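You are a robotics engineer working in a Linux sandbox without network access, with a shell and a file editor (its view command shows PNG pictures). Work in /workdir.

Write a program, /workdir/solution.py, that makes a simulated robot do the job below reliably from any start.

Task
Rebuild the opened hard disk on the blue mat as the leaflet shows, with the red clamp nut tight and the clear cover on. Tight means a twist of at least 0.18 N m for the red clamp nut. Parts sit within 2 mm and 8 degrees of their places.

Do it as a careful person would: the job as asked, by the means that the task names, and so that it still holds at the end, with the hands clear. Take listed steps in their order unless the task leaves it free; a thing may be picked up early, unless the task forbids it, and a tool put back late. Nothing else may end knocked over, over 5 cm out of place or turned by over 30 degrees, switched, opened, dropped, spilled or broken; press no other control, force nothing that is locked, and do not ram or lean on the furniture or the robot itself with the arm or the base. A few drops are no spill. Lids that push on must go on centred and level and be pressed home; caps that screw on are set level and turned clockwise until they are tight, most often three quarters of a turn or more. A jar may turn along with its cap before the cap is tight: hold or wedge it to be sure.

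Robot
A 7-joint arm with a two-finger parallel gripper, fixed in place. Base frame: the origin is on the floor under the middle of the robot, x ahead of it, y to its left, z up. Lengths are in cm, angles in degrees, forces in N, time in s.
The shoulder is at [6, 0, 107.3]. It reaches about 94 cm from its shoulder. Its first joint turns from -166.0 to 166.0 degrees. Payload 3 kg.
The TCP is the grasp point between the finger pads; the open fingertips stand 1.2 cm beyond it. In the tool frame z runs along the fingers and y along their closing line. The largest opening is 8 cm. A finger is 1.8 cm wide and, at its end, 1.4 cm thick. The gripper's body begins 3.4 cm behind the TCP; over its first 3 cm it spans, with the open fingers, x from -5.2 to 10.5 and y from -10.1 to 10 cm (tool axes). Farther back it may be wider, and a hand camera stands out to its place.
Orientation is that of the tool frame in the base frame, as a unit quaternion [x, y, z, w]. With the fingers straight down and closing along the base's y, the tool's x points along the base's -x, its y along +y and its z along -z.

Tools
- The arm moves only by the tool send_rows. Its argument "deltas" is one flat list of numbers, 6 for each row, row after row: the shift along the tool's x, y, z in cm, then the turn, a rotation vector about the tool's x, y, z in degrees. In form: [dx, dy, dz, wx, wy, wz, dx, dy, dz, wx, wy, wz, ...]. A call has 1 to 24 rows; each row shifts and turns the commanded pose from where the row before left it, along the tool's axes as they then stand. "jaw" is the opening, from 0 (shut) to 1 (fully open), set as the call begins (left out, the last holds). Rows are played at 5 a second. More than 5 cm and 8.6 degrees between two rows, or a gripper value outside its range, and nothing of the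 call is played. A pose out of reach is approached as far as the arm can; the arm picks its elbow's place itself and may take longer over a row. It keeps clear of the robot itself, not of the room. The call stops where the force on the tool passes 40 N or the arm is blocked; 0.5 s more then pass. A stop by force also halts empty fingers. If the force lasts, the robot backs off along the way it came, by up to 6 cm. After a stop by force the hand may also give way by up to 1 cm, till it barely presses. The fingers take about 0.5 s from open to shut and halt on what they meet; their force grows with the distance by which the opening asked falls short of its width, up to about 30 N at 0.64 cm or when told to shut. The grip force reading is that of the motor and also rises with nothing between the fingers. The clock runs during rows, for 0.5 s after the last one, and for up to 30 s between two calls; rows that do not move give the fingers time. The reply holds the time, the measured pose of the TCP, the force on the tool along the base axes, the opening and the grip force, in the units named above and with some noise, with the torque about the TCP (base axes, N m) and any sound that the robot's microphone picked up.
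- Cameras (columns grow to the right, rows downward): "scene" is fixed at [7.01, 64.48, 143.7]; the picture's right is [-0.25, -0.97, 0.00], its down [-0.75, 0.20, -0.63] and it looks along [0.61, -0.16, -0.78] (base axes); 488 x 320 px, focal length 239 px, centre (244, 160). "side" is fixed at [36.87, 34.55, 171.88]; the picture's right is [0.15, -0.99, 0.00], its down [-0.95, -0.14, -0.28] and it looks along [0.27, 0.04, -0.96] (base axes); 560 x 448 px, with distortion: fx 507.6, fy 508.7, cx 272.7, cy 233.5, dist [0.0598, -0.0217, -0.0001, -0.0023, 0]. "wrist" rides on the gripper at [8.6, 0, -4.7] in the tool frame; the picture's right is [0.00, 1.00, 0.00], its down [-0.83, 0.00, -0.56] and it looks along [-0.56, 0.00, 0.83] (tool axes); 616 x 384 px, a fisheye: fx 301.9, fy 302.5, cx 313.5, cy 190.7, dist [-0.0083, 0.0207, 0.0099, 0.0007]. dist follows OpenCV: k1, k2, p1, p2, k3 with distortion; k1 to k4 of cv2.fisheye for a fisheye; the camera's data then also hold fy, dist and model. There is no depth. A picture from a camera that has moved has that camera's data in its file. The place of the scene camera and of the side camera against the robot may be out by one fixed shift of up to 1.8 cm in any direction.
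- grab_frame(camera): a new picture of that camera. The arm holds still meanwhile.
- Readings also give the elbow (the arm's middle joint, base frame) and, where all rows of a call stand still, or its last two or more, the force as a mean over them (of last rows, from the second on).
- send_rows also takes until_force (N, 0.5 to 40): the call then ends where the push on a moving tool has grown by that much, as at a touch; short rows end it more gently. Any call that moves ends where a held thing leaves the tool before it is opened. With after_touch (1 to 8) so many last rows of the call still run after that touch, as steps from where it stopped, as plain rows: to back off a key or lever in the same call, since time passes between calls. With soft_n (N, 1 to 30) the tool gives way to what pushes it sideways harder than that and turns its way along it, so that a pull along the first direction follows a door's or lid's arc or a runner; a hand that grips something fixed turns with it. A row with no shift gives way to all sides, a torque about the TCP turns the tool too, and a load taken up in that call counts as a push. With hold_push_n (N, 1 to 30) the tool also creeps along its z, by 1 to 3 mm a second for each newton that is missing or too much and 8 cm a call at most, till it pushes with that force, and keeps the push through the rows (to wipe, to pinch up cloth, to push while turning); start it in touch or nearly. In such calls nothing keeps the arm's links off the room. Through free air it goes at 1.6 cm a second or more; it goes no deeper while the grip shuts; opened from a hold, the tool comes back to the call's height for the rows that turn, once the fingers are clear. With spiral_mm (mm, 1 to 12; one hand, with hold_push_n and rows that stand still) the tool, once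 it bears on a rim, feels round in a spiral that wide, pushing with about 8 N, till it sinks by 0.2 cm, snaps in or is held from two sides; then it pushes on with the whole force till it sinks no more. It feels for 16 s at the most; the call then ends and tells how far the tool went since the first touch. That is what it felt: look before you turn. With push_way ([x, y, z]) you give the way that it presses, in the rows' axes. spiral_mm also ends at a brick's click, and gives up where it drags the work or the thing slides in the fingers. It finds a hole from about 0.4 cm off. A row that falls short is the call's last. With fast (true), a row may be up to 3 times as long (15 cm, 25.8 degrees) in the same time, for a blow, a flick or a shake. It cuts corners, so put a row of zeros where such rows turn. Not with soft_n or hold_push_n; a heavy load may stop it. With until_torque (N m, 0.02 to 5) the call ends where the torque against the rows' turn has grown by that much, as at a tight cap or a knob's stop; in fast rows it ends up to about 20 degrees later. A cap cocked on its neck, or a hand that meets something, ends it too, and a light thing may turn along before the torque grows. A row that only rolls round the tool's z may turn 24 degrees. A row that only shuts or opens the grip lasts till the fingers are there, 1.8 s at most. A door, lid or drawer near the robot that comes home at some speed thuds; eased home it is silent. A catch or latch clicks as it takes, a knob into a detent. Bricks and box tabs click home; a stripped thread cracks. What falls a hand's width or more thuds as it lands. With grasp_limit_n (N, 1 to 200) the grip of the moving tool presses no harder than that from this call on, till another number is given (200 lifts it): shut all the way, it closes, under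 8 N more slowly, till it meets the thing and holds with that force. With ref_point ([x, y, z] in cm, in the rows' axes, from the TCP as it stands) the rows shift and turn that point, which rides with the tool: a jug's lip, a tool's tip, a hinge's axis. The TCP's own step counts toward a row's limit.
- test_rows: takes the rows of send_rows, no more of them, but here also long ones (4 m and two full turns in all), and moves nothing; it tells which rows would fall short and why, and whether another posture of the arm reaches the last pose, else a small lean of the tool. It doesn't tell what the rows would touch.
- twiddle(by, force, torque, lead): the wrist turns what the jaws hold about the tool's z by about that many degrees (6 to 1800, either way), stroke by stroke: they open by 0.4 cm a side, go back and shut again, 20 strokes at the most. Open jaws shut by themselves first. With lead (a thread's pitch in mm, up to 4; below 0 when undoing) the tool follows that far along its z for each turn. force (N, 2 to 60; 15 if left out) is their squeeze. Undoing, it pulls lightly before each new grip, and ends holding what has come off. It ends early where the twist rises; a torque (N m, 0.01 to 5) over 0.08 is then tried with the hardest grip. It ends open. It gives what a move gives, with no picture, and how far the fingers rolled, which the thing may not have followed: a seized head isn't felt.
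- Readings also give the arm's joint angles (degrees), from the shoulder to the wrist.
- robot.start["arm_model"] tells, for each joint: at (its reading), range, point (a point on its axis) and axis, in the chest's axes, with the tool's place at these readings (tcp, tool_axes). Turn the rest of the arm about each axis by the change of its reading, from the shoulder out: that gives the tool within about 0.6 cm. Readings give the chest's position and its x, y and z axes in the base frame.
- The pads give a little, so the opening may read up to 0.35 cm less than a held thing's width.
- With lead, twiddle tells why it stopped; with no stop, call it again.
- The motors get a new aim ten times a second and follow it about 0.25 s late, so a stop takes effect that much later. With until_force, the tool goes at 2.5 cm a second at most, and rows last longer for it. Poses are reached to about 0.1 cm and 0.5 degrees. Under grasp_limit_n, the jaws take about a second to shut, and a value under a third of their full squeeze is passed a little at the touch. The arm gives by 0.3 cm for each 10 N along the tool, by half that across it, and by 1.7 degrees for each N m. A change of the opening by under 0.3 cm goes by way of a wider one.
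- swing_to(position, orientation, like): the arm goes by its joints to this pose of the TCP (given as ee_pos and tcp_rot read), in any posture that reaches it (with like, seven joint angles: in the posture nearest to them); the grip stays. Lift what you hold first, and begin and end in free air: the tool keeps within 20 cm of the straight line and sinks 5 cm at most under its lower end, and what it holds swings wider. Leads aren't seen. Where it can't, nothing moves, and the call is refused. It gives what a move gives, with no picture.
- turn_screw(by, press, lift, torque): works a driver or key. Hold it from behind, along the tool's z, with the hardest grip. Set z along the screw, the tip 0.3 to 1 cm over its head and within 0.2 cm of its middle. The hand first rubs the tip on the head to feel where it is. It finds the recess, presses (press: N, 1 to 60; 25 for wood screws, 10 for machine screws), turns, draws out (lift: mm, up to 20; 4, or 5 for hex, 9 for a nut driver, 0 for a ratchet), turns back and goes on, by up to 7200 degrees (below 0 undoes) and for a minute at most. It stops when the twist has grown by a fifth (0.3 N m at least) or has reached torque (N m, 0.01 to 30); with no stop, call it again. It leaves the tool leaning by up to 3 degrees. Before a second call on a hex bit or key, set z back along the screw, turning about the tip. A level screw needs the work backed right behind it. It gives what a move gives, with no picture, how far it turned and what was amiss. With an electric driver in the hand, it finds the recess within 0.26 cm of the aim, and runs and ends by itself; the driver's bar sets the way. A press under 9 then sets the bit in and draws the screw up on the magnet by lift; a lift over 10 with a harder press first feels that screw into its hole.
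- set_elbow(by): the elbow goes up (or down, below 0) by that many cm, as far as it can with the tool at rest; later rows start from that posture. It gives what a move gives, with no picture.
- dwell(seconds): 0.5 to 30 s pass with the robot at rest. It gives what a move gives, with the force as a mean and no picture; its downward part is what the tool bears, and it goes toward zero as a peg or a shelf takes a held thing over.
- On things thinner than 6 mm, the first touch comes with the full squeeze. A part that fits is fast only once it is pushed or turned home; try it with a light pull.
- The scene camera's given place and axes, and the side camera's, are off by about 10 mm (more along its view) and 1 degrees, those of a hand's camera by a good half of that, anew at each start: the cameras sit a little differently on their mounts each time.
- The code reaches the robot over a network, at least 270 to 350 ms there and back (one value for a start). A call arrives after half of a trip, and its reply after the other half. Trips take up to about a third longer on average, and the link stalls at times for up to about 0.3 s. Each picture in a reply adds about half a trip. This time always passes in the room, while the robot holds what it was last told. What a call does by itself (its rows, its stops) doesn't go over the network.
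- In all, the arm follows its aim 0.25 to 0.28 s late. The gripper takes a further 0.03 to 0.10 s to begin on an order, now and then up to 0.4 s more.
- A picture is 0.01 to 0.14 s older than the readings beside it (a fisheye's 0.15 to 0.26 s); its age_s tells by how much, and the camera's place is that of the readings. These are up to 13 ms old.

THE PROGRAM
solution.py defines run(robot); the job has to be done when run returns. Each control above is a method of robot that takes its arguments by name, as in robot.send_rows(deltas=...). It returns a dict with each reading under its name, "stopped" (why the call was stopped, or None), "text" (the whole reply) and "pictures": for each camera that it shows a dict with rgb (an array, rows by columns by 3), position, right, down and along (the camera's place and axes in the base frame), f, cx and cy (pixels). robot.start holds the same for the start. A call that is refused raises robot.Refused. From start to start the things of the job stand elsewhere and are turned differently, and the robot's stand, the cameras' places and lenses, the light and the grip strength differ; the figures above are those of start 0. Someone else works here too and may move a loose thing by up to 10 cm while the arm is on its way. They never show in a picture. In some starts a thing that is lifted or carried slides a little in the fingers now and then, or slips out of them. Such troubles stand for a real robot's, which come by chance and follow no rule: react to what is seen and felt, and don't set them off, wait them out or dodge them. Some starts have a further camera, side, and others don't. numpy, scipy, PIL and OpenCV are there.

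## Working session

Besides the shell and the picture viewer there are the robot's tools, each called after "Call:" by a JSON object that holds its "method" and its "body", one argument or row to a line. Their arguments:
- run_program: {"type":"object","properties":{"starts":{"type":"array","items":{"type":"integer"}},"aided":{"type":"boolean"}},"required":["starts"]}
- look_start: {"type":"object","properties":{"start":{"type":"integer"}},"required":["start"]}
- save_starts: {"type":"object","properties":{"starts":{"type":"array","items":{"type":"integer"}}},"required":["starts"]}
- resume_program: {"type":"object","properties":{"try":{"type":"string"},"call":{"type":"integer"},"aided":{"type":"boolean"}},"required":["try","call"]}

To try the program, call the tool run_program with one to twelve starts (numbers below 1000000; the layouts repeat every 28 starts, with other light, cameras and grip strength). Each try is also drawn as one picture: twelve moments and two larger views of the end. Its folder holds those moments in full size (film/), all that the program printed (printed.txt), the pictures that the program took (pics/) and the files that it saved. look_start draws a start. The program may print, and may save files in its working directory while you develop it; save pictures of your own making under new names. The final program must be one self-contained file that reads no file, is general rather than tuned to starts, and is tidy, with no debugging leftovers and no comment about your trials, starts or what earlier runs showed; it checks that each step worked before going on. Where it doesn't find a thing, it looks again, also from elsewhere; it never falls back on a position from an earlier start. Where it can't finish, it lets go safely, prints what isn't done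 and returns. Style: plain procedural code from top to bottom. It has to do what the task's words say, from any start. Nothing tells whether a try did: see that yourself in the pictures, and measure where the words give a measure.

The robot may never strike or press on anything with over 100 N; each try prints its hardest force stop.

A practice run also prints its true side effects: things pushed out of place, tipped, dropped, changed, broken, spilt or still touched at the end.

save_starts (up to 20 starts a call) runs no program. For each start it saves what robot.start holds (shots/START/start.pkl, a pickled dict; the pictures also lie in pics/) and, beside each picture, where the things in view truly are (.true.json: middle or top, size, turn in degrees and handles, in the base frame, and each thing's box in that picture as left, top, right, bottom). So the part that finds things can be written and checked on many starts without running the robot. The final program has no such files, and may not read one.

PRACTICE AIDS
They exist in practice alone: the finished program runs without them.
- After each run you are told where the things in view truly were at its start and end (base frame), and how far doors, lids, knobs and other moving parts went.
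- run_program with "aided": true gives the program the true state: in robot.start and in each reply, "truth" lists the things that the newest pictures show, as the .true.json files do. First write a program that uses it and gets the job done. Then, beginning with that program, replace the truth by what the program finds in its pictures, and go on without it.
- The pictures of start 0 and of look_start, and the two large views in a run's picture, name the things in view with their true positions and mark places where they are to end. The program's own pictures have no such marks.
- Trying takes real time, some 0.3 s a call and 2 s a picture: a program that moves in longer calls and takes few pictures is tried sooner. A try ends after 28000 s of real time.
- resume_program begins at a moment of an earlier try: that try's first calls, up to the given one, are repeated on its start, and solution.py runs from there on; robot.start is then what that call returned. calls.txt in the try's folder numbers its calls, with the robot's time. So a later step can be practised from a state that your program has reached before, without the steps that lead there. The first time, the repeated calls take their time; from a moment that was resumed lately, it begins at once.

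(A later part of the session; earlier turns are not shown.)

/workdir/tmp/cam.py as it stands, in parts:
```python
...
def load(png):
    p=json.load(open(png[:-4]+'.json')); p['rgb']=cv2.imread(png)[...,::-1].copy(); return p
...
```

Call:
{"method": "run_program", "body": {
  "starts": [482,488,491,493,495,498,500],
  "aided": true
}}

```text
start 482: the program ran to its end; ended at 791 s after 367 calls; force stops 0; side effects: none; picture: runs/058_start482/film.png
truly, at the start (base frame, cm): platter middle [44.9, 55.8, 77.3], turned -44.0 degrees; spacer ring middle [44.7, 43.1, 77.2], turned -32.0 degrees; platter middle [38.2, 49.1, 77.3], turned -44.0 degrees; spacer ring middle [41.5, 38.1, 77.2], turned -32.0 degrees; platter middle [31.6, 42.3, 77.3], turned -44.0 degrees; orange head ramp middle [42.0, 15.5, 75.7], turned -45.0 degrees; silver magnet yoke middle [57.4, 15.7, 77.1], turned -35.0 degrees; head stack middle [67.5, 16.2, 75.9], turned 130.0 degrees; blue magnet yoke middle [60.8, 13.3, 76.9], turned -35.0 degrees; white air filter middle [67.2, -1.2, 76.0], turned -114.0 degrees; clear service cover middle [75.8, 23.5, 77.3], turned 116.0 degrees; red clamp nut middle [38.4, 33.1, 77.4], turned -32.0 degrees; purple cache battery middle [19.4, 53.4, 77.3], turned -57.0 degrees; black fan middle [13.8, 59.0, 78.2], turned -35.0 degrees; ring board middle [41.5, 38.1, 76.2], turned -32.0 degrees; platter board middle [38.2, 49.1, 76.4], turned -44.0 degrees
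truly, at the end (base frame, cm): platter middle [55.8, 36.4, 77.8], turned -53.0 degrees; spacer ring middle [55.8, 36.4, 77.6], turned -45.0 degrees; platter middle [55.8, 36.4, 77.3], turned -52.0 degrees; spacer ring middle [55.8, 36.4, 77.0], turned -44.0 degrees; platter middle [55.8, 36.4, 76.8], turned -55.0 degrees; orange head ramp middle [53.9, 32.8, 77.0], turned -17.0 degrees; silver magnet yoke middle [60.5, 30.9, 76.8], turned -17.0 degrees; head stack middle [57.7, 31.7, 77.3], turned -16.0 degrees; blue magnet yoke middle [60.5, 30.8, 77.4], turned -17.0 degrees; white air filter middle [62.9, 33.6, 77.1], turned -45.0 degrees; clear service cover middle [57.7, 34.3, 79.0], turned 135.0 degrees; red clamp nut middle [55.8, 36.4, 78.3], turned -85.0 degrees; ring board middle [41.5, 38.1, 76.2], turned -32.0 degrees; parts board middle [62.1, 12.4, 76.4], turned -35.0 degrees; platter board middle [38.2, 49.1, 76.4], turned -44.0 degrees; leaflet middle [83.3, 51.4, 88.3], turned -40.0 degrees
All parts are fitted, the nut is tight and the cover is on.
real 1111 clock 790.9

start 488: the program ran to its end; ended at 1139 s after 559 calls; force stops 0; side effects: none; picture: runs/058_start488/film.png
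truly, at the start (base frame, cm): platter middle [29.8, 69.1, 77.3], turned -46.0 degrees; spacer ring middle [34.2, 61.1, 77.2], turned -45.0 degrees; platter middle [23.0, 62.5, 77.3], turned -46.0 degrees; spacer ring middle [30.1, 56.9, 77.2], turned -45.0 degrees; platter middle [16.2, 55.9, 77.3], turned -46.0 degrees; orange head ramp middle [31.7, 44.2, 75.9], turned -36.0 degrees; silver magnet yoke middle [45.8, 28.5, 77.1], turned -45.0 degrees; head stack middle [41.9, 23.5, 75.9], turned 135.0 degrees; blue magnet yoke middle [48.7, 25.5, 76.9], turned -45.0 degrees; white air filter middle [69.1, 39.9, 76.0], turned -84.0 degrees; clear service cover middle [59.6, 36.7, 77.3], turned 132.0 degrees; red clamp nut middle [25.9, 52.8, 77.4], turned -45.0 degrees; parts board middle [49.9, 24.4, 76.4], turned -45.0 degrees; ring board middle [30.1, 56.9, 76.2], turned -45.0 degrees
truly, at the end (base frame, cm): platter middle [41.6, 50.6, 77.8], turned -62.0 degrees; spacer ring middle [41.6, 50.6, 77.6], turned -53.0 degrees; platter middle [41.6, 50.6, 77.3], turned -72.0 degrees; spacer ring middle [41.6, 50.6, 77.0], turned -57.0 degrees; platter middle [41.7, 50.6, 76.8], turned -76.0 degrees; orange head ramp middle [39.7, 47.0, 77.0], turned -17.0 degrees; silver magnet yoke middle [46.4, 45.0, 76.8], turned -17.0 degrees; head stack middle [43.6, 45.9, 77.3], turned -17.0 degrees; blue magnet yoke middle [46.4, 45.0, 77.4], turned -17.0 degrees; white air filter middle [48.7, 47.8, 77.1], turned -45.0 degrees; clear service cover middle [43.5, 48.4, 79.0], turned 135.0 degrees; red clamp nut middle [41.6, 50.6, 78.3], turned -144.0 degrees; ring board middle [30.1, 56.9, 76.2], turned -45.0 degrees; platter board middle [23.0, 62.5, 76.4], turned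 -46.0 degrees; parts board middle [49.9, 24.4, 76.4], turned -45.0 degrees; leaflet middle [72.6, 63.0, 88.3], turned -45.0 degrees
All parts are fitted, the nut is tight and the cover is on.
real 1474 clock 1138.9

start 491: the program ran to its end; ended at 1480 s after 739 calls; force stops 0; side effects: none; picture: runs/058_start491/film.png
truly, at the start (base frame, cm): platter middle [47.1, 50.2, 77.3], turned -45.0 degrees; spacer ring middle [49.9, 37.7, 77.2], turned -40.0 degrees; platter middle [40.3, 43.6, 77.3], turned -45.0 degrees; spacer ring middle [46.0, 33.2, 77.2], turned -40.0 degrees; platter middle [33.5, 36.9, 77.3], turned -45.0 degrees; orange head ramp middle [52.9, 17.8, 75.9], turned 177.0 degrees; silver magnet yoke middle [62.4, 12.9, 77.1], turned -49.0 degrees; head stack middle [71.3, 22.1, 75.9], turned -134.0 degrees; blue magnet yoke middle [65.2, 9.7, 76.9], turned -49.0 degrees; white air filter middle [67.5, 36.2, 76.0], turned 17.0 degrees; clear service cover middle [83.1, 16.2, 77.3], turned -138.0 degrees; red clamp nut middle [42.2, 28.7, 77.4], turned -40.0 degrees; ring board middle [46.0, 33.2, 76.2], turned -40.0 degrees; platter board middle [40.3, 43.6, 76.4], turned -45.0 degrees; purple cache battery middle [23.0, 49.9, 77.3], turned -57.0 degrees; orange boot stick middle [30.6, 59.0, 78.2], turned -45.0 degrees
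truly, at the end (base frame, cm): platter middle [59.3, 32.9, 77.8], turned -19.0 degrees; spacer ring middle [59.3, 32.9, 77.6], turned -35.0 degrees; platter middle [59.3, 32.9, 77.3], turned -136.0 degrees; spacer ring middle [59.3, 32.9, 77.0], turned -56.0 degrees; platter middle [59.3, 32.9, 76.8], turned -52.0 degrees; orange head ramp middle [57.2, 29.3, 77.1], turned -23.0 degrees; silver magnet yoke middle [64.0, 27.3, 76.8], turned -16.0 degrees; head stack middle [61.3, 28.1, 77.8], turned -11.0 degrees; blue magnet yoke middle [65.2, 9.7, 76.9], turned -49.0 degrees; white air filter middle [67.5, 36.2, 76.0], turned 17.0 degrees; clear service cover middle [83.1, 16.2, 77.3], turned -138.0 degrees; red clamp nut middle [59.3, 32.9, 78.3], turned -136.0 degrees; ring board middle [46.0, 33.2, 76.2], turned -40.0 degrees; parts board middle [66.2, 8.5, 76.4], turned -49.0 degrees; leaflet middle [84.4, 46.8, 88.3], turned -44.0 degrees; platter board middle [40.3, 43.6, 76.4], turned -45.0 degrees
Not fitted: head stack, blue yoke, white filter, clear cover
real 1993 clock 1479.4

start 493: the program ran to its end; ended at 1129 s after 529 calls; force stops 0; side effects: none; picture: runs/058_start493/film.png
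truly, at the start (base frame, cm): platter middle [42.0, 60.5, 77.3], turned -46.0 degrees; spacer ring middle [44.7, 49.2, 77.2], turned -36.0 degrees; platter middle [35.2, 53.9, 77.3], turned -46.0 degrees; spacer ring middle [41.2, 44.5, 77.2], turned -36.0 degrees; platter middle [28.3, 47.3, 77.3], turned -46.0 degrees; orange head ramp middle [65.1, 30.0, 75.9], turned 146.0 degrees; silver magnet yoke middle [57.4, 21.0, 77.1], turned -52.0 degrees; head stack middle [44.8, 22.7, 75.9], turned -153.0 degrees; blue magnet yoke middle [60.0, 17.7, 76.9], turned -52.0 degrees; white air filter middle [62.6, 45.5, 76.0], turned 29.0 degrees; clear service cover middle [79.6, 23.6, 77.3], turned 81.0 degrees; red clamp nut middle [37.7, 39.7, 77.4], turned -36.0 degrees; platter board middle [35.2, 53.9, 76.4], turned -46.0 degrees; ring board middle [41.2, 44.5, 76.2], turned -36.0 degrees; purple cache battery middle [15.9, 56.9, 77.3], turned -57.0 degrees; orange boot stick middle [23.5, 66.1, 78.2], turned -45.0 degrees
truly, at the end (base frame, cm): platter middle [52.2, 39.9, 77.8], turned -104.0 degrees; spacer ring middle [52.3, 39.9, 77.6], turned -106.0 degrees; platter middle [52.2, 39.9, 77.3], turned -51.0 degrees; spacer ring middle [52.3, 39.9, 77.0], turned -48.0 degrees; platter middle [52.2, 40.0, 76.8], turned -61.0 degrees; orange head ramp middle [50.4, 36.4, 77.0], turned -17.0 degrees; silver magnet yoke middle [56.9, 34.4, 76.8], turned -17.0 degrees; head stack middle [54.2, 35.2, 77.3], turned -16.0 degrees; blue magnet yoke middle [56.9, 34.4, 77.4], turned 163.0 degrees; white air filter middle [59.4, 37.2, 77.1], turned 135.0 degrees; clear service cover middle [54.1, 37.9, 79.0], turned 135.0 degrees; red clamp nut middle [52.3,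 40.0, 78.3], turned 122.0 degrees; ring board middle [41.2, 44.5, 76.2], turned -36.0 degrees; parts board middle [61.0, 16.4, 76.4], turned -52.0 degrees; platter board middle [35.2, 53.9, 76.4], turned -46.0 degrees; leaflet middle [68.9, 64.0, 88.3], turned -46.0 degrees
All parts are fitted, the nut is tight and the cover is on.
real 1546 clock 1128.8

start 495: the program ran to its end; ended at 1047 s after 504 calls; force stops 0; side effects: none; picture: runs/058_start495/film.png
truly, at the start (base frame, cm): platter middle [41.5, 53.1, 77.3], turned -47.0 degrees; spacer ring middle [42.7, 41.6, 77.2], turned -45.0 degrees; platter middle [34.6, 46.6, 77.3], turned -47.0 degrees; spacer ring middle [38.5, 37.4, 77.2], turned -45.0 degrees; platter middle [27.7, 40.1, 77.3], turned -47.0 degrees; orange head ramp middle [54.9, 53.6, 75.9], turned 164.0 degrees; silver magnet yoke middle [62.1, 16.3, 77.1], turned -38.0 degrees; head stack middle [54.1, 8.8, 75.9], turned -80.0 degrees; blue magnet yoke middle [65.5, 13.7, 76.9], turned -38.0 degrees; white air filter middle [68.1, 24.4, 76.0], turned 90.0 degrees; clear service cover middle [82.0, 17.9, 77.3], turned 148.0 degrees; red clamp nut middle [34.3, 33.3, 77.4], turned -45.0 degrees; parts board middle [66.7, 12.8, 76.4], turned -38.0 degrees
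truly, at the end (base frame, cm): platter middle [55.8, 36.4, 77.8], turned -94.0 degrees; spacer ring middle [55.8, 36.4, 77.6], turned -86.0 degrees; platter middle [55.8, 36.4, 77.3], turned -56.0 degrees; spacer ring middle [55.8, 36.4, 77.0], turned -54.0 degrees; platter middle [55.8, 36.4, 76.8], turned -58.0 degrees; orange head ramp middle [53.9, 32.9, 77.0], turned -17.0 degrees; silver magnet yoke middle [60.5, 30.9, 76.8], turned -17.0 degrees; head stack middle [57.7, 31.7, 77.3], turned -17.0 degrees; blue magnet yoke middle [60.5, 30.9, 77.4], turned -17.0 degrees; white air filter middle [62.9, 33.7, 77.1], turned -45.0 degrees; clear service cover middle [57.7, 34.3, 79.0], turned -45.0 degrees; red clamp nut middle [55.8, 36.4, 78.3], turned -93.0 degrees; ring board middle [38.5, 37.4, 76.2], turned -45.0 degrees; parts board middle [66.7, 12.8, 76.4], turned -38.0 degrees; leaflet middle [76.4, 58.6, 88.3], turned -43.0 degrees; platter board middle [34.6, 46.6, 76.4], turned -47.0 degrees
All parts are fitted, the nut is tight and the cover is on.
real 1434 clock 1046.8

start 498: the program ran to its end; ended at 1031 s after 510 calls; force stops 0; side effects: none; picture: runs/058_start498/film.png
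truly, at the start (base frame, cm): platter middle [44.6, 70.0, 77.3], turned -46.0 degrees; spacer ring middle [45.5, 53.6, 77.2], turned -61.0 degrees; platter middle [37.8, 63.4, 77.3], turned -46.0 degrees; spacer ring middle [40.4, 50.7, 77.2], turned -61.0 degrees; platter middle [31.0, 56.8, 77.3], turned -46.0 degrees; orange head ramp middle [54.9, 64.9, 75.9], turned -119.0 degrees; silver magnet yoke middle [59.4, 27.5, 77.1], turned -47.0 degrees; head stack middle [61.3, 13.5, 75.9], turned 118.0 degrees; blue magnet yoke middle [62.3, 24.4, 76.9], turned -47.0 degrees; white air filter middle [48.8, 40.2, 76.0], turned 98.0 degrees; clear service cover middle [77.0, 32.4, 77.3], turned -136.0 degrees; red clamp nut middle [35.3, 47.8, 77.4], turned -61.0 degrees; ring board middle [40.4, 50.7, 76.2], turned -61.0 degrees; platter board middle [37.8, 63.4, 76.4], turned -46.0 degrees; parts board middle [63.3, 23.2, 76.4], turned -47.0 degrees; purple cache battery middle [19.4, 67.5, 77.3], turned -57.0 degrees
truly, at the end (base frame, cm): platter middle [55.8, 50.6, 77.8], turned -57.0 degrees; spacer ring middle [55.8, 50.6, 77.6], turned -69.0 degrees; platter middle [55.8, 50.6, 77.3], turned -61.0 degrees; spacer ring middle [55.8, 50.6, 77.0], turned -73.0 degrees; platter middle [55.8, 50.6, 76.8], turned -65.0 degrees; orange head ramp middle [53.9, 47.0, 77.0], turned -17.0 degrees; silver magnet yoke middle [60.5, 45.0, 76.8], turned -17.0 degrees; head stack middle [57.7, 45.8, 77.3], turned -17.0 degrees; blue magnet yoke middle [60.5, 45.0, 77.4], turned -17.0 degrees; white air filter middle [62.9, 47.8, 77.1], turned 136.0 degrees; clear service cover middle [57.6, 48.4, 79.0], turned 135.0 degrees; red clamp nut middle [55.8, 50.6,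 78.3], turned -96.0 degrees; ring board middle [40.4, 50.7, 76.2], turned -61.0 degrees; platter board middle [37.8, 63.4, 76.4], turned -46.0 degrees; leaflet middle [80.8, 68.9, 88.3], turned -38.0 degrees; parts board middle [63.3, 23.2, 76.4], turned -47.0 degrees
All parts are fitted, the nut is tight and the cover is on.
real 1283 clock 1031.0

start 500: the program ran to its end; ended at 1183 s after 560 calls; force stops 0; side effects: none; picture: runs/058_start500/film.png
truly, at the start (base frame, cm): platter middle [48.8, 54.4, 77.3], turned -42.0 degrees; spacer ring middle [50.6, 40.9, 77.2], turned -40.0 degrees; platter middle [42.4, 47.4, 77.3], turned -42.0 degrees; spacer ring middle [46.8, 36.4, 77.2], turned -40.0 degrees; platter middle [36.0, 40.4, 77.3], turned -42.0 degrees; orange head ramp middle [57.6, 6.8, 75.9], turned 69.0 degrees; silver magnet yoke middle [65.2, 12.1, 77.1], turned -48.0 degrees; head stack middle [59.2, 16.6, 75.9], turned -92.0 degrees; blue magnet yoke middle [68.0, 9.0, 76.9], turned -48.0 degrees; white air filter middle [72.3, 19.5, 76.0], turned -91.0 degrees; clear service cover middle [89.7, 25.7, 77.3], turned 54.0 degrees; red clamp nut middle [43.0, 31.9, 77.4], turned -40.0 degrees; parts board middle [69.0, 7.8, 76.4], turned -48.0 degrees; ring board middle [46.8, 36.4, 76.2], turned -40.0 degrees
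truly, at the end (base frame, cm): platter middle [59.3, 32.9, 77.8], turned 17.0 degrees; spacer ring middle [59.3, 32.9, 77.6], turned -44.0 degrees; platter middle [59.4, 32.9, 77.3], turned -44.0 degrees; spacer ring middle [59.3, 32.9, 77.0], turned -52.0 degrees; platter middle [59.3, 32.9, 76.8], turned -46.0 degrees; orange head ramp middle [57.4, 29.4, 77.0], turned -17.0 degrees; silver magnet yoke middle [64.0, 27.3, 76.8], turned -17.0 degrees; head stack middle [61.2, 28.2, 77.3], turned -17.0 degrees; blue magnet yoke middle [64.0, 27.3, 77.4], turned 163.0 degrees; white air filter middle [66.5, 30.1, 77.1], turned -45.0 degrees; clear service cover middle [61.2, 30.7, 79.0], turned -45.0 degrees; red clamp nut middle [59.3, 32.9, 78.3], turned -91.0 degrees; ring board middle [46.8, 36.4, 76.2], turned -40.0 degrees; parts board middle [69.2, 8.1, 76.4], turned -47.0 degrees; leaflet middle [78.4, 57.2, 88.3], turned -52.0 degrees; platter board middle [42.4, 47.4, 76.4], turned -42.0 degrees
All parts are fitted, the nut is tight and the cover is on.
real 1694 clock 1182.6
```

```bash
cd /workdir; for d in $(ls -dt runs/* | head -7 | sort); do echo "== $d"; grep -h "DROPPED\|dragged\|no plan\|lost" $d/log.txt | cut -c1-60 | awk '{$2="";$3=""; print}' | cut -c1-34 | tr '\n' '|'; echo; grep "send_rows\|swing_to\|twiddle" $d/log.txt | grep -v "FORCE\|sound\|left the" | cut -c1-220 | head -4; done
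```

```text
== runs/058_start482

485 #219 p69 red clam: twiddle [0.13 -0.10 -0.20] fingers rolled: 900.0 strokes: 6
520 #220 p69 red clam: twiddle [0.03 -0.01 -0.18] fingers rolled: 224.0 strokes: 4 stopped: the twist at the wrist rose to the torque asked for
== runs/058_start488
108   orange r: DROPPED row 3/6|108   orange r: lost gap 0.0 F [0.|641   red clam: DROPPED row 3/9|641   red clam: lost gap 0.0 F [0.|923   blue yok: DROPPED row 5/10|923   blue yok: lost gap 0.0 F [-0|
746 #359 p116 red clam: twiddle [0.02 0.01 -0.24] fingers rolled: 900.0 strokes: 6
784 #360 p116 red clam: twiddle [0.05 0.08 -0.24] fingers rolled: 223.0 strokes: 4 stopped: the twist at the wrist rose to the torque asked for
== runs/058_start491
107   orange r: DROPPED row 19/22|107   orange r: lost gap 0.0 F [0.|726   red clam: DROPPED row 5/10|726   red clam: lost gap 0.02 F [0|
878 #421 p143 red clam: twiddle [-0.02 -0.01 -0.20] fingers rolled: 900.0 strokes: 6
911 #422 p143 red clam: twiddle [-0.00 -0.09 -0.22] fingers rolled: 209.0 strokes: 4 stopped: the twist at the wrist rose to the torque asked for
== runs/058_start493
110   orange r: DROPPED row 20/22|110   orange r: lost gap 0.01 F [-|613   red clam: DROPPED row 3/8|613   red clam: lost gap 0.0 F [-0|893   blue yok: DROPPED row 5/9|893   blue yok: lost gap 0.02 F [0|958   blue yok: lost gap 0.0 F [0.|
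717 #335 p111 red clam: twiddle [0.01 -0.00 -0.29] fingers rolled: 900.0 strokes: 6
752 #336 p111 red clam: twiddle [-0.00 -0.02 -0.26] fingers rolled: 216.0 strokes: 4 stopped: the twist at the wrist rose to the torque asked for
== runs/058_start495
155   orange r: DROPPED row 19/22|155   orange r: lost gap 0.0 F [0.|690   silver y: DROPPED row 2/8|690   silver y: lost gap 0.01 F [0|867   white fi: DROPPED row 3/8|867   white fi: lost gap 0.01 F [0|
608 #289 p92 red clam: twiddle [-0.02 -0.03 -0.29] fingers rolled: 900.0 strokes: 6
650 #290 p92 red clam: twiddle [-0.03 0.02 -0.26] fingers rolled: 215.0 strokes: 5 stopped: the twist at the wrist rose to the torque asked for
== runs/058_start498
110   orange r: DROPPED row 10/16|110   orange r: lost gap 0.0 F [0.|647   silver y: DROPPED row 5/10|647   silver y: lost gap 0.0 F [0.|830   white fi: DROPPED row 7/9|830   white fi: lost gap 0.0 F [-0|886   white fi: no plan|
584 #276 p86 red clam: twiddle [0.03 -0.07 -0.14] fingers rolled: 900.0 strokes: 7
608 #277 p86 red clam: twiddle [0.03 -0.06 -0.18] fingers rolled: 187.0 strokes: 4 stopped: the twist at the wrist rose to the torque asked for
== runs/058_start500
110   orange r: DROPPED row 9/14|110   orange r: lost gap 0.0 F [-0|602   silver y: DROPPED row 7/9|602   silver y: lost gap 0.02 F [0|1015   white fi: DROPPED row 3/8|1015   white fi: lost gap 0.03 F [|
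507 #242 p74 red clam: twiddle [-0.00 -0.03 -0.22] fingers rolled: 900.0 strokes: 6
541 #243 p74 red clam: twiddle [-0.01 -0.04 -0.18] fingers rolled: 183.0 strokes: 4 stopped: the twist at the wrist rose to the torque asked for
```

```bash
cd /workdir && grep -n "seated" runs/058_start491/log.txt | cut -c1-130 | head -3; awk '/red clam: DROPPED/{f=1} f' runs/058_start491/log.txt | grep -v "hover\|has plan\|carried" | cut -c1-150 | head -44; python3 - <<'E'
import pickle
L=pickle.load(open('runs/058_start491/data.pkl','rb'))['log']; last=None;k=-1
for e in L:
    if 'raw' in e:
        k+=1
        for t in e['truth'] or []:
            if t['name']=='orange head ramp':
                v=(tuple(t['centre']),t['tilt'])
                if v!=last and k>30: print(k,e['step'],v,end='; ')
                last=v
E
```

```text
52:459 #219 p78 orange r: seated q 0.97*1.00 d [-0.02 0.02 0.01] r [-0 -0 -1] 
60:509 #244 p86 platter: seated q 0.80*1.00 d [0.01 -0.03 -0.01] r [0 0 0] 
68:555 #268 p94 spacer r: seated q 0.68*0.98 d [0.03 0.03 0.04] r [0 0 0] 
726 #364 p123 red clam: DROPPED row 5/10 
726 #364 p123 red clam: lost  gap 0.02 F [0.1 0.1 -0.0] 
734 #370 p126 red clam: inspected q 0.08*0.14 TRUE [-2.1 -1.5 -0.1] z 75.6 tilt 180/0 d [0.17 -1.10 -0.25] r [-0 0 0] 
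768 #388 p135 red clam: searched 12 
784 #394 p138 red clam: inspected q 0.94*1.00 TRUE [-0.1 -0.1 0.2] z 75.6 tilt 180/0 d [0.01 -0.01 -0.00] r [0 0 0] 
784 #394 p138 red clam: plan red c fit 1.2(1.0 0.2 0.0) w3.0 L0.00 lean 0/0 tilt 0 
794 #402 p140 red clam: gripped TRUE [0.02 0.07 -0.16] tilt 179 gap 2.91 F [-0.0 0.1 3.0] 
   #410 send_rows stopped in row 8: FORCE at [59.31, 32.82, 79.42] F [-1.0, -1.0, 0.9] gap 2.91 
808 #410 p141 red clam: lowered [0.01 -0.06 -0.76] 0.03 gap 2.91 F [-1.0 -1.0 0.9] 
816 #416 p143 red clam: seated q 0.85*1.00 TRUE [-0.0 -0.1 0.1] z 78.6 tilt 180/0 d [0.01 -0.02 0.07] r [0 0 0] 
878 #421 p143 red clam: twiddle [-0.02 -0.01 -0.20] fingers rolled: 900.0 strokes: 6
911 #422 p143 red clam: twiddle [-0.00 -0.09 -0.22] fingers rolled: 209.0 strokes: 4 stopped: the twist at the wrist rose to the torque asked for
919 #427 p145 red clam: seated q 0.80*1.00 TRUE [-0.1 -0.1 0.1] z 78.3 tilt 180/0 d [0.02 -0.02 -0.24] r [-0 -0 0] 
932 #433 p148 silver y: inspected q 0.83*0.92 d [0.01 -0.04 0.03] r [0 -0 0] 
932 #433 p148 silver y: plan silve fit 7.4(2.8 0.3 4.2) w4.6 L0.45 lean 4/4 tilt 0 
946 #443 p150 silver y: gripped TRUE [0.04 0.07 -0.13] tilt -0 gap 4.56 F [0.3 -0.1 0.0] 
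   #452 send_rows stopped in row 17: FORCE at [63.94, 27.35, 77.94] F [-0.2, 0.0, -0.1] gap 4.56 
962 #452 p151 silver y: lowered [-0.03 0.04 -1.46] 0.18 gap 4.56 F [-0.2 0.0 -0.1] 
971 #458 p153 silver y: seated q 0.70*0.87 d [-0.06 -0.00 0.03] r [0 -0 0] 
981 #464 p156 head sta: inspected q 0.86*0.92 d [-0.01 -0.01 0.00] r [-0 -0 -0] 
981 #464 p156 head sta: plan head  fit 2.1(0.0 0.1 2.0) w1.6 L0.00 lean 0/0 tilt 0 
991 #470 p158 head sta: gripped TRUE [0.17 -0.05 -0.25] tilt 1 gap 1.51 F [-0.3 0.1 0.2] 
   #476 send_rows stopped in row 17: FORCE at [62.13, 27.9, 78.87] F [1.8, 0.3, 0.2] gap 1.5 
1006 #476 p159 head sta: lowered [0.08 -0.05 -1.27] 0.60 gap 1.5 F [1.8 0.3 0.2] 
   #477 send_rows stopped in row 5: FORCE at [62.13, 27.9, 78.86] F [0.0, -0.6, 0.1] gap 1.5 
1008 #477 p159 head sta: lowered [0.00 0.00 -0.01] 0.59 gap 1.5 F [0.0 -0.6 0.1] 
1017 #483 p161 head sta: seated q 0.46*0.60 TRUE [-0.0 -0.3 0.1] z 77.3 tilt 2/0 d [0.01 -0.01 0.10] r [-0 -0 0] 
1021 #485 p162 head sta: inspected q 0.73*0.88 d [0.06 0.08 0.06] r [2 -3 13] 
1021 #485 p162 head sta: plan head  MOVE 0.5(0.1 0.3 0.0) w1.6 L0.00 lean 3/0 tilt 0 
1030 #491 p164 head sta: gripped TRUE [-0.02 -0.09 -0.19] tilt -3 gap 1.46 F [-0.6 -1.5 0.2] 
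   #500 send_rows stopped in row 4: FORCE at [52.0, 16.53, 76.96] F [0.3, -1.1, -0.3] gap 1.46 
1044 #500 p165 head sta: lowered [0.03 0.01 -0.32] 0.06 gap 1.46 F [0.3 -1.1 -0.3] 
1057 #508 p168 head sta: inspected q 0.79*0.91 d [0.06 -0.07 0.00] r [0 -0 -0] 
1057 #508 p168 head sta: plan head  fit 2.1(0.0 0.1 2.0) w1.6 L0.00 lean 0/0 tilt 0 
1070 #515 p170 head sta: gripped TRUE [0.07 -0.03 -0.15] tilt 1 gap 1.5 F [0.2 0.2 -0.2] 
   #524 send_rows stopped in row 18: FORCE at [62.09, 27.89, 78.71] F [0.5, 0.2, 0.4] gap 1.5 
1088 #524 p171 head sta: lowered [0.04 -0.01 -1.49] 0.49 gap 1.5 F [0.5 0.2 0.4] 
   #525 send_rows stopped in row 4: FORCE at [62.09, 27.89, 78.7] F [1.8, 0.1, -1.2] gap 1.5 
1089 #525 p171 head sta: lowered [0.00 0.00 -0.01] 0.48 gap 1.5 F [1.8 0.1 -1.2] 
1099 #531 p173 head sta: seated q 0.72*0.92 TRUE [0.1 -0.2 0.2] z 77.9 tilt 4/4 d [-0.02 -0.02 0.56] r [0 4 1] 
1103 #533 p174 head sta: inspected q 0.73*0.90 TRUE [0.1 -0.2 0.2] z 77.9 tilt 4/4 d [-0.01 -0.00 0.54] r [0 4 0] 
1103 #533 p174 head sta: plan head  fit 3.3(1.0 1.1 1.2) w1.6 L0.00 lean 3/0 tilt 0 
1116 #540 p176 head sta: gripped TRUE [-0.10 -0.15 -0.20] tilt 0 gap 1.51 F [-0.1 0.3 0.3] 
   #547 send_rows stopped in row 18: FORCE at [62.09, 27.89, 79.02] F [0.0, 0.1, 0.2] gap 1.51 
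39 orange ramp ((53.9, 26.5, 76.1), 180); 40 orange ramp ((52.4, 16.0, 77.5), 110); 41 orange ramp ((52.2, 16.2, 75.7), 90); 50 orange ramp ((52.2, 16.3, 77.5), 160); 51 orange ramp ((51.8, 16.5, 75.9), 180); 59 orange ramp ((51.8, 16.5, 76.0), 180); 60 orange ramp ((52.5, 16.0, 77.4), 110); 61 orange ramp ((52.2, 16.2, 75.9), 90); 69 orange ramp ((52.2, 16.3, 76.0), 90); 70 orange ramp ((63.2, -0.8, 77.3), 26); 71 orange ramp ((63.1, -0.4, 75.9), 0); 75 orange ramp ((63.1, -0.4, 76.1), 0); 76 orange ramp ((57.5, 29.3, 78.9), 0); 77 orange ramp ((57.5, 29.3, 77.0), 0); 160 head stack ((57.3, 29.2, 77.1), 88); 164 head stack ((57.2, 29.3, 77.1), 90); 224 head stack ((57.2, 29.3, 77.1), 89); 225 head stack ((57.2, 29.3, 77.1), 90); 
```

```bash
cd /workdir; ls; ls src; cat final.sh; wc -l src/*; ls runs | tail -15
```

```text
__pycache__
build.sh
final.sh
pics
runs
shots
solution.py
src
start0
tmp
a_core.py
b_models.py
c_see.py
d_move.py
e_find.py
f_plan.py
g_do.py
x_askew.py
x_collect.py
x_debug.py
x_drop.py
x_insert.py
x_probe.py
x_resume.py
x_retreat.py
x_roll.py
x_side.py
x_stick.py
x_survey.py
#!/bin/sh
cd /workdir; cat src/[a-p]_*.py | grep -v '^ *log(' | grep -v 'STATE\["step"\]' > solution.py; python3 -c "import ast;ast.parse(open('/workdir/solution.py').read())" && wc -l solution.py && md5sum solution.py
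   192 src/a_core.py
   274 src/b_models.py
   181 src/c_see.py
   305 src/d_move.py
   151 src/e_find.py
   201 src/f_plan.py
   386 src/g_do.py
    19 src/x_askew.py
    28 src/x_collect.py
    55 src/x_debug.py
    31 src/x_drop.py
    20 src/x_insert.py
    32 src/x_probe.py
    14 src/x_resume.py
    15 src/x_retreat.py
    34 src/x_roll.py
    18 src/x_side.py
    29 src/x_stick.py
    17 src/x_survey.py
  2002 total
055_start479
055_start481
055_start482
055_start484
055_start486
055_start489
056_start476
057_start476
058_start482
058_start488
058_start491
058_start493
058_start495
058_start498
058_start500
```

```bash
cd /workdir; cat src/g_do.py
```

```text
# ---------- Carrying a part ----------

def forget(thing):
    STATE["loose"] = [other for other in STATE["loose"] if other is not thing]


def expect(old, new):
    """Note where a part that was handled should be now, until it is looked at."""
    forget(old)
    STATE["loose"].append(dict(new, handled=True))


def is_holding(grip):
    return -0.5 - grip["give"] < STATE["reply"]["finger_gap"] - grip["width"] < 0.25


def held_pose(grip):
    R = STATE["R"] @ grip["R"].T
    return STATE["p"] - R @ grip["p"], R


def imprint(model, p, R, view):
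    """A model of a part's edges just as they show in the fingers, to compare with after it has been carried."""
    seen = fit(model, p, R, [view], [0.08, 0.05, 0.08, 0.5, 1.5, 0.5], (6, 3), STATE["R"])
    edges = visible_edges(model["edges"], seen["p"], seen["R"], view)
    uv, normal, weight, offset = edge_hits(edges, seen["p"], seen["R"], view, 2.5)
    points = p + edges[:, 0] @ R.T
    side = unit(np.cross(edges[:, 1], (view["at"] - points) @ R))
    rate = ((project(view, points + 0.01 * side @ R.T) - project(view, points)) * normal).sum(1) / 0.01
    edges[:, 0] += side * (((uv - project(view, points)) * normal).sum(1) / rate)[:, None]
    return dict(model, edges=edges[(weight > 0.4) & (offset < 2)])


def slid_grip(grip, view):
    """The grip as it is now, if the picture shows that the part has slid down in the fingers."""
    p, R = held_pose(grip)
    still = fit(grip["imprint"], p, R, [view], [0.02, 0.02, 0.03, 0.3, 0.3, 0.3], (2.5, 1.5))
    slid = max((fit(grip["imprint"], p - sag * UP, R, [view], [0.02, 0.02, 0.2, 0.3, 0.3, 0.3], (5, 3, 2, 1.5))
                for sag in (0.15, 0.35, 0.55, 0.75)), key=lambda seen: seen["support"])
    log("carried", f"still {still['support']:.2f} slid {slid['support']:.2f} n {len(grip['imprint']['edges'])}", slid["p"] - p, true_grip(grip))
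    if slid["support"] < still["support"] + 0.12:
        return grip
    return dict(grip, p=grip["p"] + R[2] * (p - slid["p"])[2])


def take(robot, thing, plan):
    """Check from just over a part that it is still there, grip it and lift it; return the true grip, or None."""
    model, grip, way = thing["model"], plan["grip"], plan["pick"]
    pose = way["pose"]
    p, R = tool_for(pose, grip)
    if not travel(robot, np.r_[p[:2], max(outline_of(thing)[:, 2].max() + 2.4, p[2] + 1.5)], R, jaw=way["opening"] / 8):
        STATE["failed"].append((p, R))
        return None
    seen = fit(model, pose["p"], pose["R"], [snap(robot)], [0.1, 0.1, 0.001, 0.001, 0.001, 1], (2.5, 1.5))
    log("hover", seen, pose)
    if seen["surplus"] < 0 and quality(seen) < 0.3 * quality(thing):
        STATE["failed"].append((p, R))
        return None
    if move(robot, p + 0.25 * UP, R, step=0.5, until_force=6):
        settle(robot, p, R, 0.08)
        if grip["shallow"]:
            rise(robot, -0.25, 0.05, until_force=3)
    if np.linalg.norm(STATE["p"] - p) < 0.5:
        set_jaw(robot, 0)
        if is_holding(grip):
            view = snap_hand(robot)
            grip = dict(grip, p=grip["p"] + grip["R"] @ ((STATE["p"] - p) @ R * (1, 0, 1)))
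            grip["imprint"] = imprint(model, *held_pose(grip), view)
            log("gripped", true_grip(grip))
            if rise(robot, 1.2, 0.3, until_force=12, soft_n=2) and is_holding(grip):
                return grip
        log("missed")
        set_jaw(robot, way["opening"])
    STATE["failed"].append((p, R))
    rise(robot, 2)
    return None


def bring(robot, way, grip):
    """Carry the held part to just over its place and tell whether the tool got there."""
    p, R = tool_for(way["pose"], grip)
    load = (way["pose"]["model"]["hull"] - grip["p"]) @ grip["R"]
    if travel(robot, p + (max(way["pose"]["depth"], way["left"]) + 1.3) * UP, R, load):
        return True
    if is_holding(grip):
        STATE["failed"].append((p, R))
        rise(robot, 2)
    return False


def slide_down(robot, height):
    """Go down gently, giving way sideways, until the tool is at this height or held up; return what is left."""
    for _ in range(5):
        before = STATE["p"]
        rise(robot, height - before[2], 0.1, until_force=6, soft_n=1)
        log("lowered", STATE["p"] - before, "%.2f" % (STATE["p"][2] - height))
        touched = "force" in (STATE["reply"]["stopped"] or "")
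        if not touched or STATE["p"][2] < height + 0.2 or np.linalg.norm(STATE["p"] - before) < 0.03:
            break
    return STATE["p"][2] - height


def lower(robot, p, R, grip, depth):
    """Lower the held part onto its pin or into its pocket, trying a little to each side if it stands on the rim."""
    if move(robot, p + (depth + 0.3) * UP, R, step=0.3, until_force=8):
        settle(robot, p + (depth + 0.3) * UP, R, 0.05)
    for x, y in ((0.15, 0), (-0.15, 0), (0, 0.15), (0, -0.15), (0.3, 0), (-0.3, 0), (0, 0)):
        if not is_holding(grip) or slide_down(robot, p[2]) < max(depth - 0.7, 0.2) or not depth:
            return True
        rise(robot, 0.25)
        settle(robot, np.r_[(p + R @ (x, y, 0))[:2], STATE["p"][2]], R, 0.04)
    slide_down(robot, p[2])
    return False


def put(robot, way, grip):
    """Set the held part down, press the cover home, let go and draw the hand back."""
    pose = way["pose"]
    depth = max(pose["depth"] - way["left"], 0)
    grip = slid_grip(grip, snap_hand(robot))
    p, R = tool_for(pose, grip)
    if lower(robot, p + way["left"] * UP, R, grip, depth) and pose["model"] is COVER and depth:
        rise(robot, -0.8, 0.1, until_force=11)
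    set_jaw(robot, way["opening"])
    if pose["model"] is PLATTER:
        rise(robot, 0.6, 0.2, soft_n=1)
        set_jaw(robot, 8)
    away = (depth + 1.5) * UP if tilt_of(-R) < 45 else 6 * unit(0.3 * UP - R[:, 2])
    move(robot, STATE["aim"][0] + away, step=0.5, soft_n=2)


def carry(robot, thing, plan):
    """Carry out a plan. The part goes back if its place is out of reach; if it falls, it is expected under the way."""
    log("plan", show_plan(plan))
    grip = take(robot, thing, plan)
    if grip is None:
        return
    way = plan["place"]
    if not bring(robot, way, grip) and is_holding(grip):
        way = dict(plan["pick"], pose=dict(plan["pick"]["pose"], depth=1.0))
        bring(robot, way, grip)
    if is_holding(grip):
        put(robot, way, grip)
        expect(thing, way["pose"])
    else:
        log("lost")
        back = (thing["p"] - STATE["p"])[:2]
        spot = STATE["p"][:2] + unit(back) * min(np.linalg.norm(back), 6)
        expect(thing, dict(thing, p=np.r_[spot, STATE["mat"]["p"][2] + 0.5 - lowest(thing["model"], thing["R"])]))


def roll_over(robot, thing, rolling):
    """Set a finger beside the fallen head stack and roll it over."""
    arc, R = rolling["arc"], rolling["R"]
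    log("rolling", arc[0], "%.1f" % rolling["cost"])
    if travel(robot, arc[0] + 2.5 * UP, R, jaw=ROLLING_JAW / 8) and move(robot, arc[0], R, step=0.5, until_force=6):
        settle(robot, arc[0], R, 0.08)
        follow(robot, [as_numbers(p, R) for p in arc[1:]], step=0.2, until_force=6)
        expect(thing, rolling["pose"])
    else:
        STATE["failed"].append((arc[0], R))
    rise(robot, 2)


def drag(robot, thing, dragging):
    """Press lightly on a part with the shut fingertips and draw it along."""
    p, R = dragging["p"], dragging["R"]
    STATE["failed"].append((p, R))
    if travel(robot, p + 2.5 * UP, R, jaw=0) and move(robot, p + 0.4 * UP, R, step=0.5, until_force=6):
        rise(robot, -1.2, 0.06, until_force=2)
        log("touched", STATE["p"] - p)
        move(robot, STATE["p"] + dragging["shift"], R, step=0.15, hold_push_n=3, soft_n=6)
        log("dragged", STATE["p"] - p, dragging["shift"], STATE["reply"]["force"])
        expect(thing, dragging["pose"])
    rise(robot, 2)


# ---------- One step of the leaflet ----------

def in_drive(spot, height):
    return STATE["drive"]["p"] + STATE["drive"]["R"] @ np.r_[spot, height]


def seat_for(model, spot, foot, yaw, entry):
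    return dict(model=model, p=in_drive(spot, foot), R=STATE["drive"]["R"] @ turned(yaw * UP), depth=entry - foot)


def sits_at(thing, seat):
    """Whether a part is seen on its seat; the nut may be anywhere along its thread."""
    model, shift = seat["model"], thing["p"] - seat["p"]
    turn = seat["R"].T @ thing["R"]
    return (np.linalg.norm(shift[:2]) < 0.17 and abs(shift[2]) < (0.36 if model is NUT else 0.17) and tilt_of(turn) < 4
            and (not model["period"] or abs(wrap(bearing(turn[:, 0]), model["period"])) < 6)
            and thing["support"] > (0.28 if model is COVER else 0.35) and thing["colour"] > 0.4)


def choose(model):
    """The loose part of this kind to go on with: one that was handled, else one in the drive, else the nearest."""
    def rank(thing):
        return not thing.get("handled"), not is_in_drive(thing), np.linalg.norm(thing["p"] - SHOULDER)

    return min((thing for thing in STATE["loose"] if thing["model"] is model), key=rank, default=None)


def inspect(robot, guess, seat):
    """Look closely where a part should be; return it as measured, or None, and the views."""
    model, target = guess["model"], middle_of(guess)
    distance = 17 if model is COVER else 13.5
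    views = look(robot, target, 2, distance)
    if not views:
        return None, views
    if np.linalg.norm(guess["p"] - seat["p"]) < 0.1:
        thing = refine(guess, views)
        log("seated", thing, guess)
        if sits_at(thing, seat) and thing["support"] > 0.6:
            return thing, views
    views += look(robot, target, 1, distance, earlier=views)
    thing = measure(guess, views, True)
    log("inspected", thing, guess)
    if (model is RAMP or model is FILTER) and tilt_of(thing["R"]) > 45 and thing["colour"] > 0.7:
        views += look(robot, middle_of(thing), 4, distance, 20, apart=60)
        thing = measure(thing, views, True)
        log("all round", thing, guess)
    return (thing if is_sure(thing) and is_new(thing, surroundings(guess)) else None), views


def locate(robot, guess, seat):
    """Measure a part where it is expected; if it is not there, search the mat again, each time from elsewhere."""
    near = middle_of(guess) if guess else None
    for shift in (0, 3, -3, None):
        views = []
        if guess:
            thing, views = inspect(robot, guess, seat)
            forget(guess)
            if thing:
                STATE["loose"].append(dict(thing, handled=guess.get("handled")))
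                return STATE["loose"][-1]
        if shift is not None:
            close = [] if near is None else look(robot, near, 3, 18 + shift, 8, apart=50)
            spot_parts(survey(robot, shift) + close + (views if shift else []), near)
            log("searched", len(STATE["loose"]) + len(STATE["fitted"]))
            guess = choose(seat["model"])
    return None


def set_aside(robot, guess, seat, needed=None):
    """Move a part that is in the way to a free spot; False if it cannot be gripped."""
    seat = dict(seat, model=guess["model"])
    thing = locate(robot, guess, seat)
    if thing and np.linalg.norm(thing["p"] - guess["p"]) < 3:
        plan = plan_moving(thing, False, needed)
        if not plan:
            return False
        carry(robot, thing, plan)
        locate(robot, STATE["loose"][-1], seat)
    return True


def clear_drive(robot, seat):
    """Take out what lies in the drive before its turn and tell whether the drive is clear."""
    for _ in range(6):
        strays = [thing for thing in STATE["loose"] if thing["model"] is not seat["model"] and is_in_drive(thing)]
        if not strays:
            return True
        if not set_aside(robot, strays[0], seat):
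            break
    return False


def tighten(robot, nut):
    """Screw the nut down and tell whether the twist rose to the torque asked for."""
    p = np.r_[STATE["spindle"][:2], nut["p"][2] + 1.2]
    R = attitude(bearing(p - SHOULDER) + 45)
    travel(robot, p + 2.5 * UP, R, jaw=4 / 8)
    if not move(robot, p + 0.2 * UP, R, step=0.5, until_force=6):
        rise(robot, 2)
        return False
    settle(robot, p, R, 0.05)
    for torque in (0.3, 0.3, 0.24):
        reply = note(robot.twiddle(by=900, force=25, torque=torque, lead=2))
        STATE["aim"] = STATE["p"], STATE["R"]
        log("twiddle", STATE["p"] - p)
        if "stopped:" in reply["text"]:
            break
    rise(robot, 2)
    return "rose to the torque" in reply["text"]


def fit_part(robot, seat):
    """Work on one part until it is seen on its seat, and the nut is also tight and seen to have gone down."""
    model, tight = seat["model"], False
    for _ in range(12):
        if not clear_drive(robot, seat):
            return False
        thing = locate(robot, choose(model), seat)
        if thing is None:
            return False
        if sits_at(thing, seat):
            if model is not NUT or (tight and thing["p"][2] < seat["p"][2] - 0.17):
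                forget(thing)
                STATE["fitted"].append(dict(seat, p=np.r_[seat["p"][:2], thing["p"][2]]) if model is NUT else seat)
                return True
            tight = tighten(robot, thing)
            expect(thing, seat)
            continue
        fallen = tilt_of(thing["R"]) > 45
        rolling = fallen and model is HEAD and plan_rolling(thing, surroundings(thing))
        if rolling:
            roll_over(robot, thing, rolling)
            continue
        tumbling = fallen and model["tumbles"] and plan_moving(thing, True)
        plan = tumbling or plan_fitting(thing, seat) or plan_moving(thing, False)
        cost = plan["cost"] if plan else np.inf
        obstacle, needed = find_obstacle(thing, cost) if cost > GRAZE else (None, None)
        log("no plan" if cost > GRAZE else "has plan")
        dragging = cost > GRAZE and not obstacle and plan_dragging(thing)
        if obstacle:
            set_aside(robot, obstacle, seat, needed)
        elif dragging:
            drag(robot, thing, dragging)
        elif plan:
            carry(robot, thing, plan)
        else:
            break
    return False


# ---------- The job ----------

def find_workplace(robot):
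    """Find the mat, the drive and the parts; tell whether the drive was found."""
    pictures = list(robot.start["pictures"].values())
    for turn in (30, -60, 90, None):
        STATE["mat"] = find_mat([picture(raw) for raw in pictures], BENCH_HEIGHT)
        if STATE["mat"]:
            break
        if turn is None:
            return False
        move(robot, np.r_[STATE["p"][:2], BENCH_HEIGHT + 35])
        move(robot, SHOULDER + turned(turn * UP) @ (STATE["p"] - SHOULDER), turned(turn * UP) @ STATE["R"], still=2)
        pictures += [robot.grab_frame(camera=camera)["pictures"][camera] for camera in ("scene", "wrist")]
    for shift in (0, 3, -3):
        STATE["drive"], views = calibrate(robot, survey(robot, shift))
        if STATE["drive"]:
            height = STATE["drive"]["p"][2]
            STATE["spindle"] = in_drive(HUB, SPINDLE_TOP)
            STATE["mat"] = find_mat(views[:6], height) or dict(STATE["mat"], p=np.r_[STATE["mat"]["p"][:2], height])
            STATE["boards"] = find_boards(views)
            spot_parts(views)
            log("found", len(STATE["loose"]))
            return True
    return False


def let_go(robot):
    """Set down whatever is still in the fingers and lift the hand clear."""
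    STATE["aim"] = STATE["p"], STATE["R"]
    if STATE["reply"]["finger_gap"] > 0.5 and STATE["reply"]["grip_force"] > 8:
        rise(robot, STATE["mat"]["p"][2] - STATE["p"][2], until_force=4)
        set_jaw(robot, min(STATE["reply"]["finger_gap"] + 1, 8))
    rise(robot, 10, 2)


def run(robot):
    STATE.clear()
    STATE.update({"bias": np.zeros(3), "camera error": np.zeros(6), "gain": np.ones(3, np.float32),
                  "loose": [], "fitted": [], "failed": []})
    note(robot.start)
    STATE["aim"] = STATE["p"], STATE["R"]
    try:
        if not come_forward(robot):
            print("The arm found no way to the bench.")
        elif not find_workplace(robot):
            print("The drive on the blue mat was not found.")
        else:
            for step in STEPS:
                STATE["step"] = step[0]["name"]
                if not fit_part(robot, seat_for(*step)):
                    break
    except Exception as error:
        print("The work was broken off:", repr(error))
    let_go(robot)
    left = [model["name"] for model, *_ in STEPS[len(STATE["fitted"]):]]
    print("Not fitted: " + ", ".join(left) if left else "All parts are fitted, the nut is tight and the cover is on.")
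```

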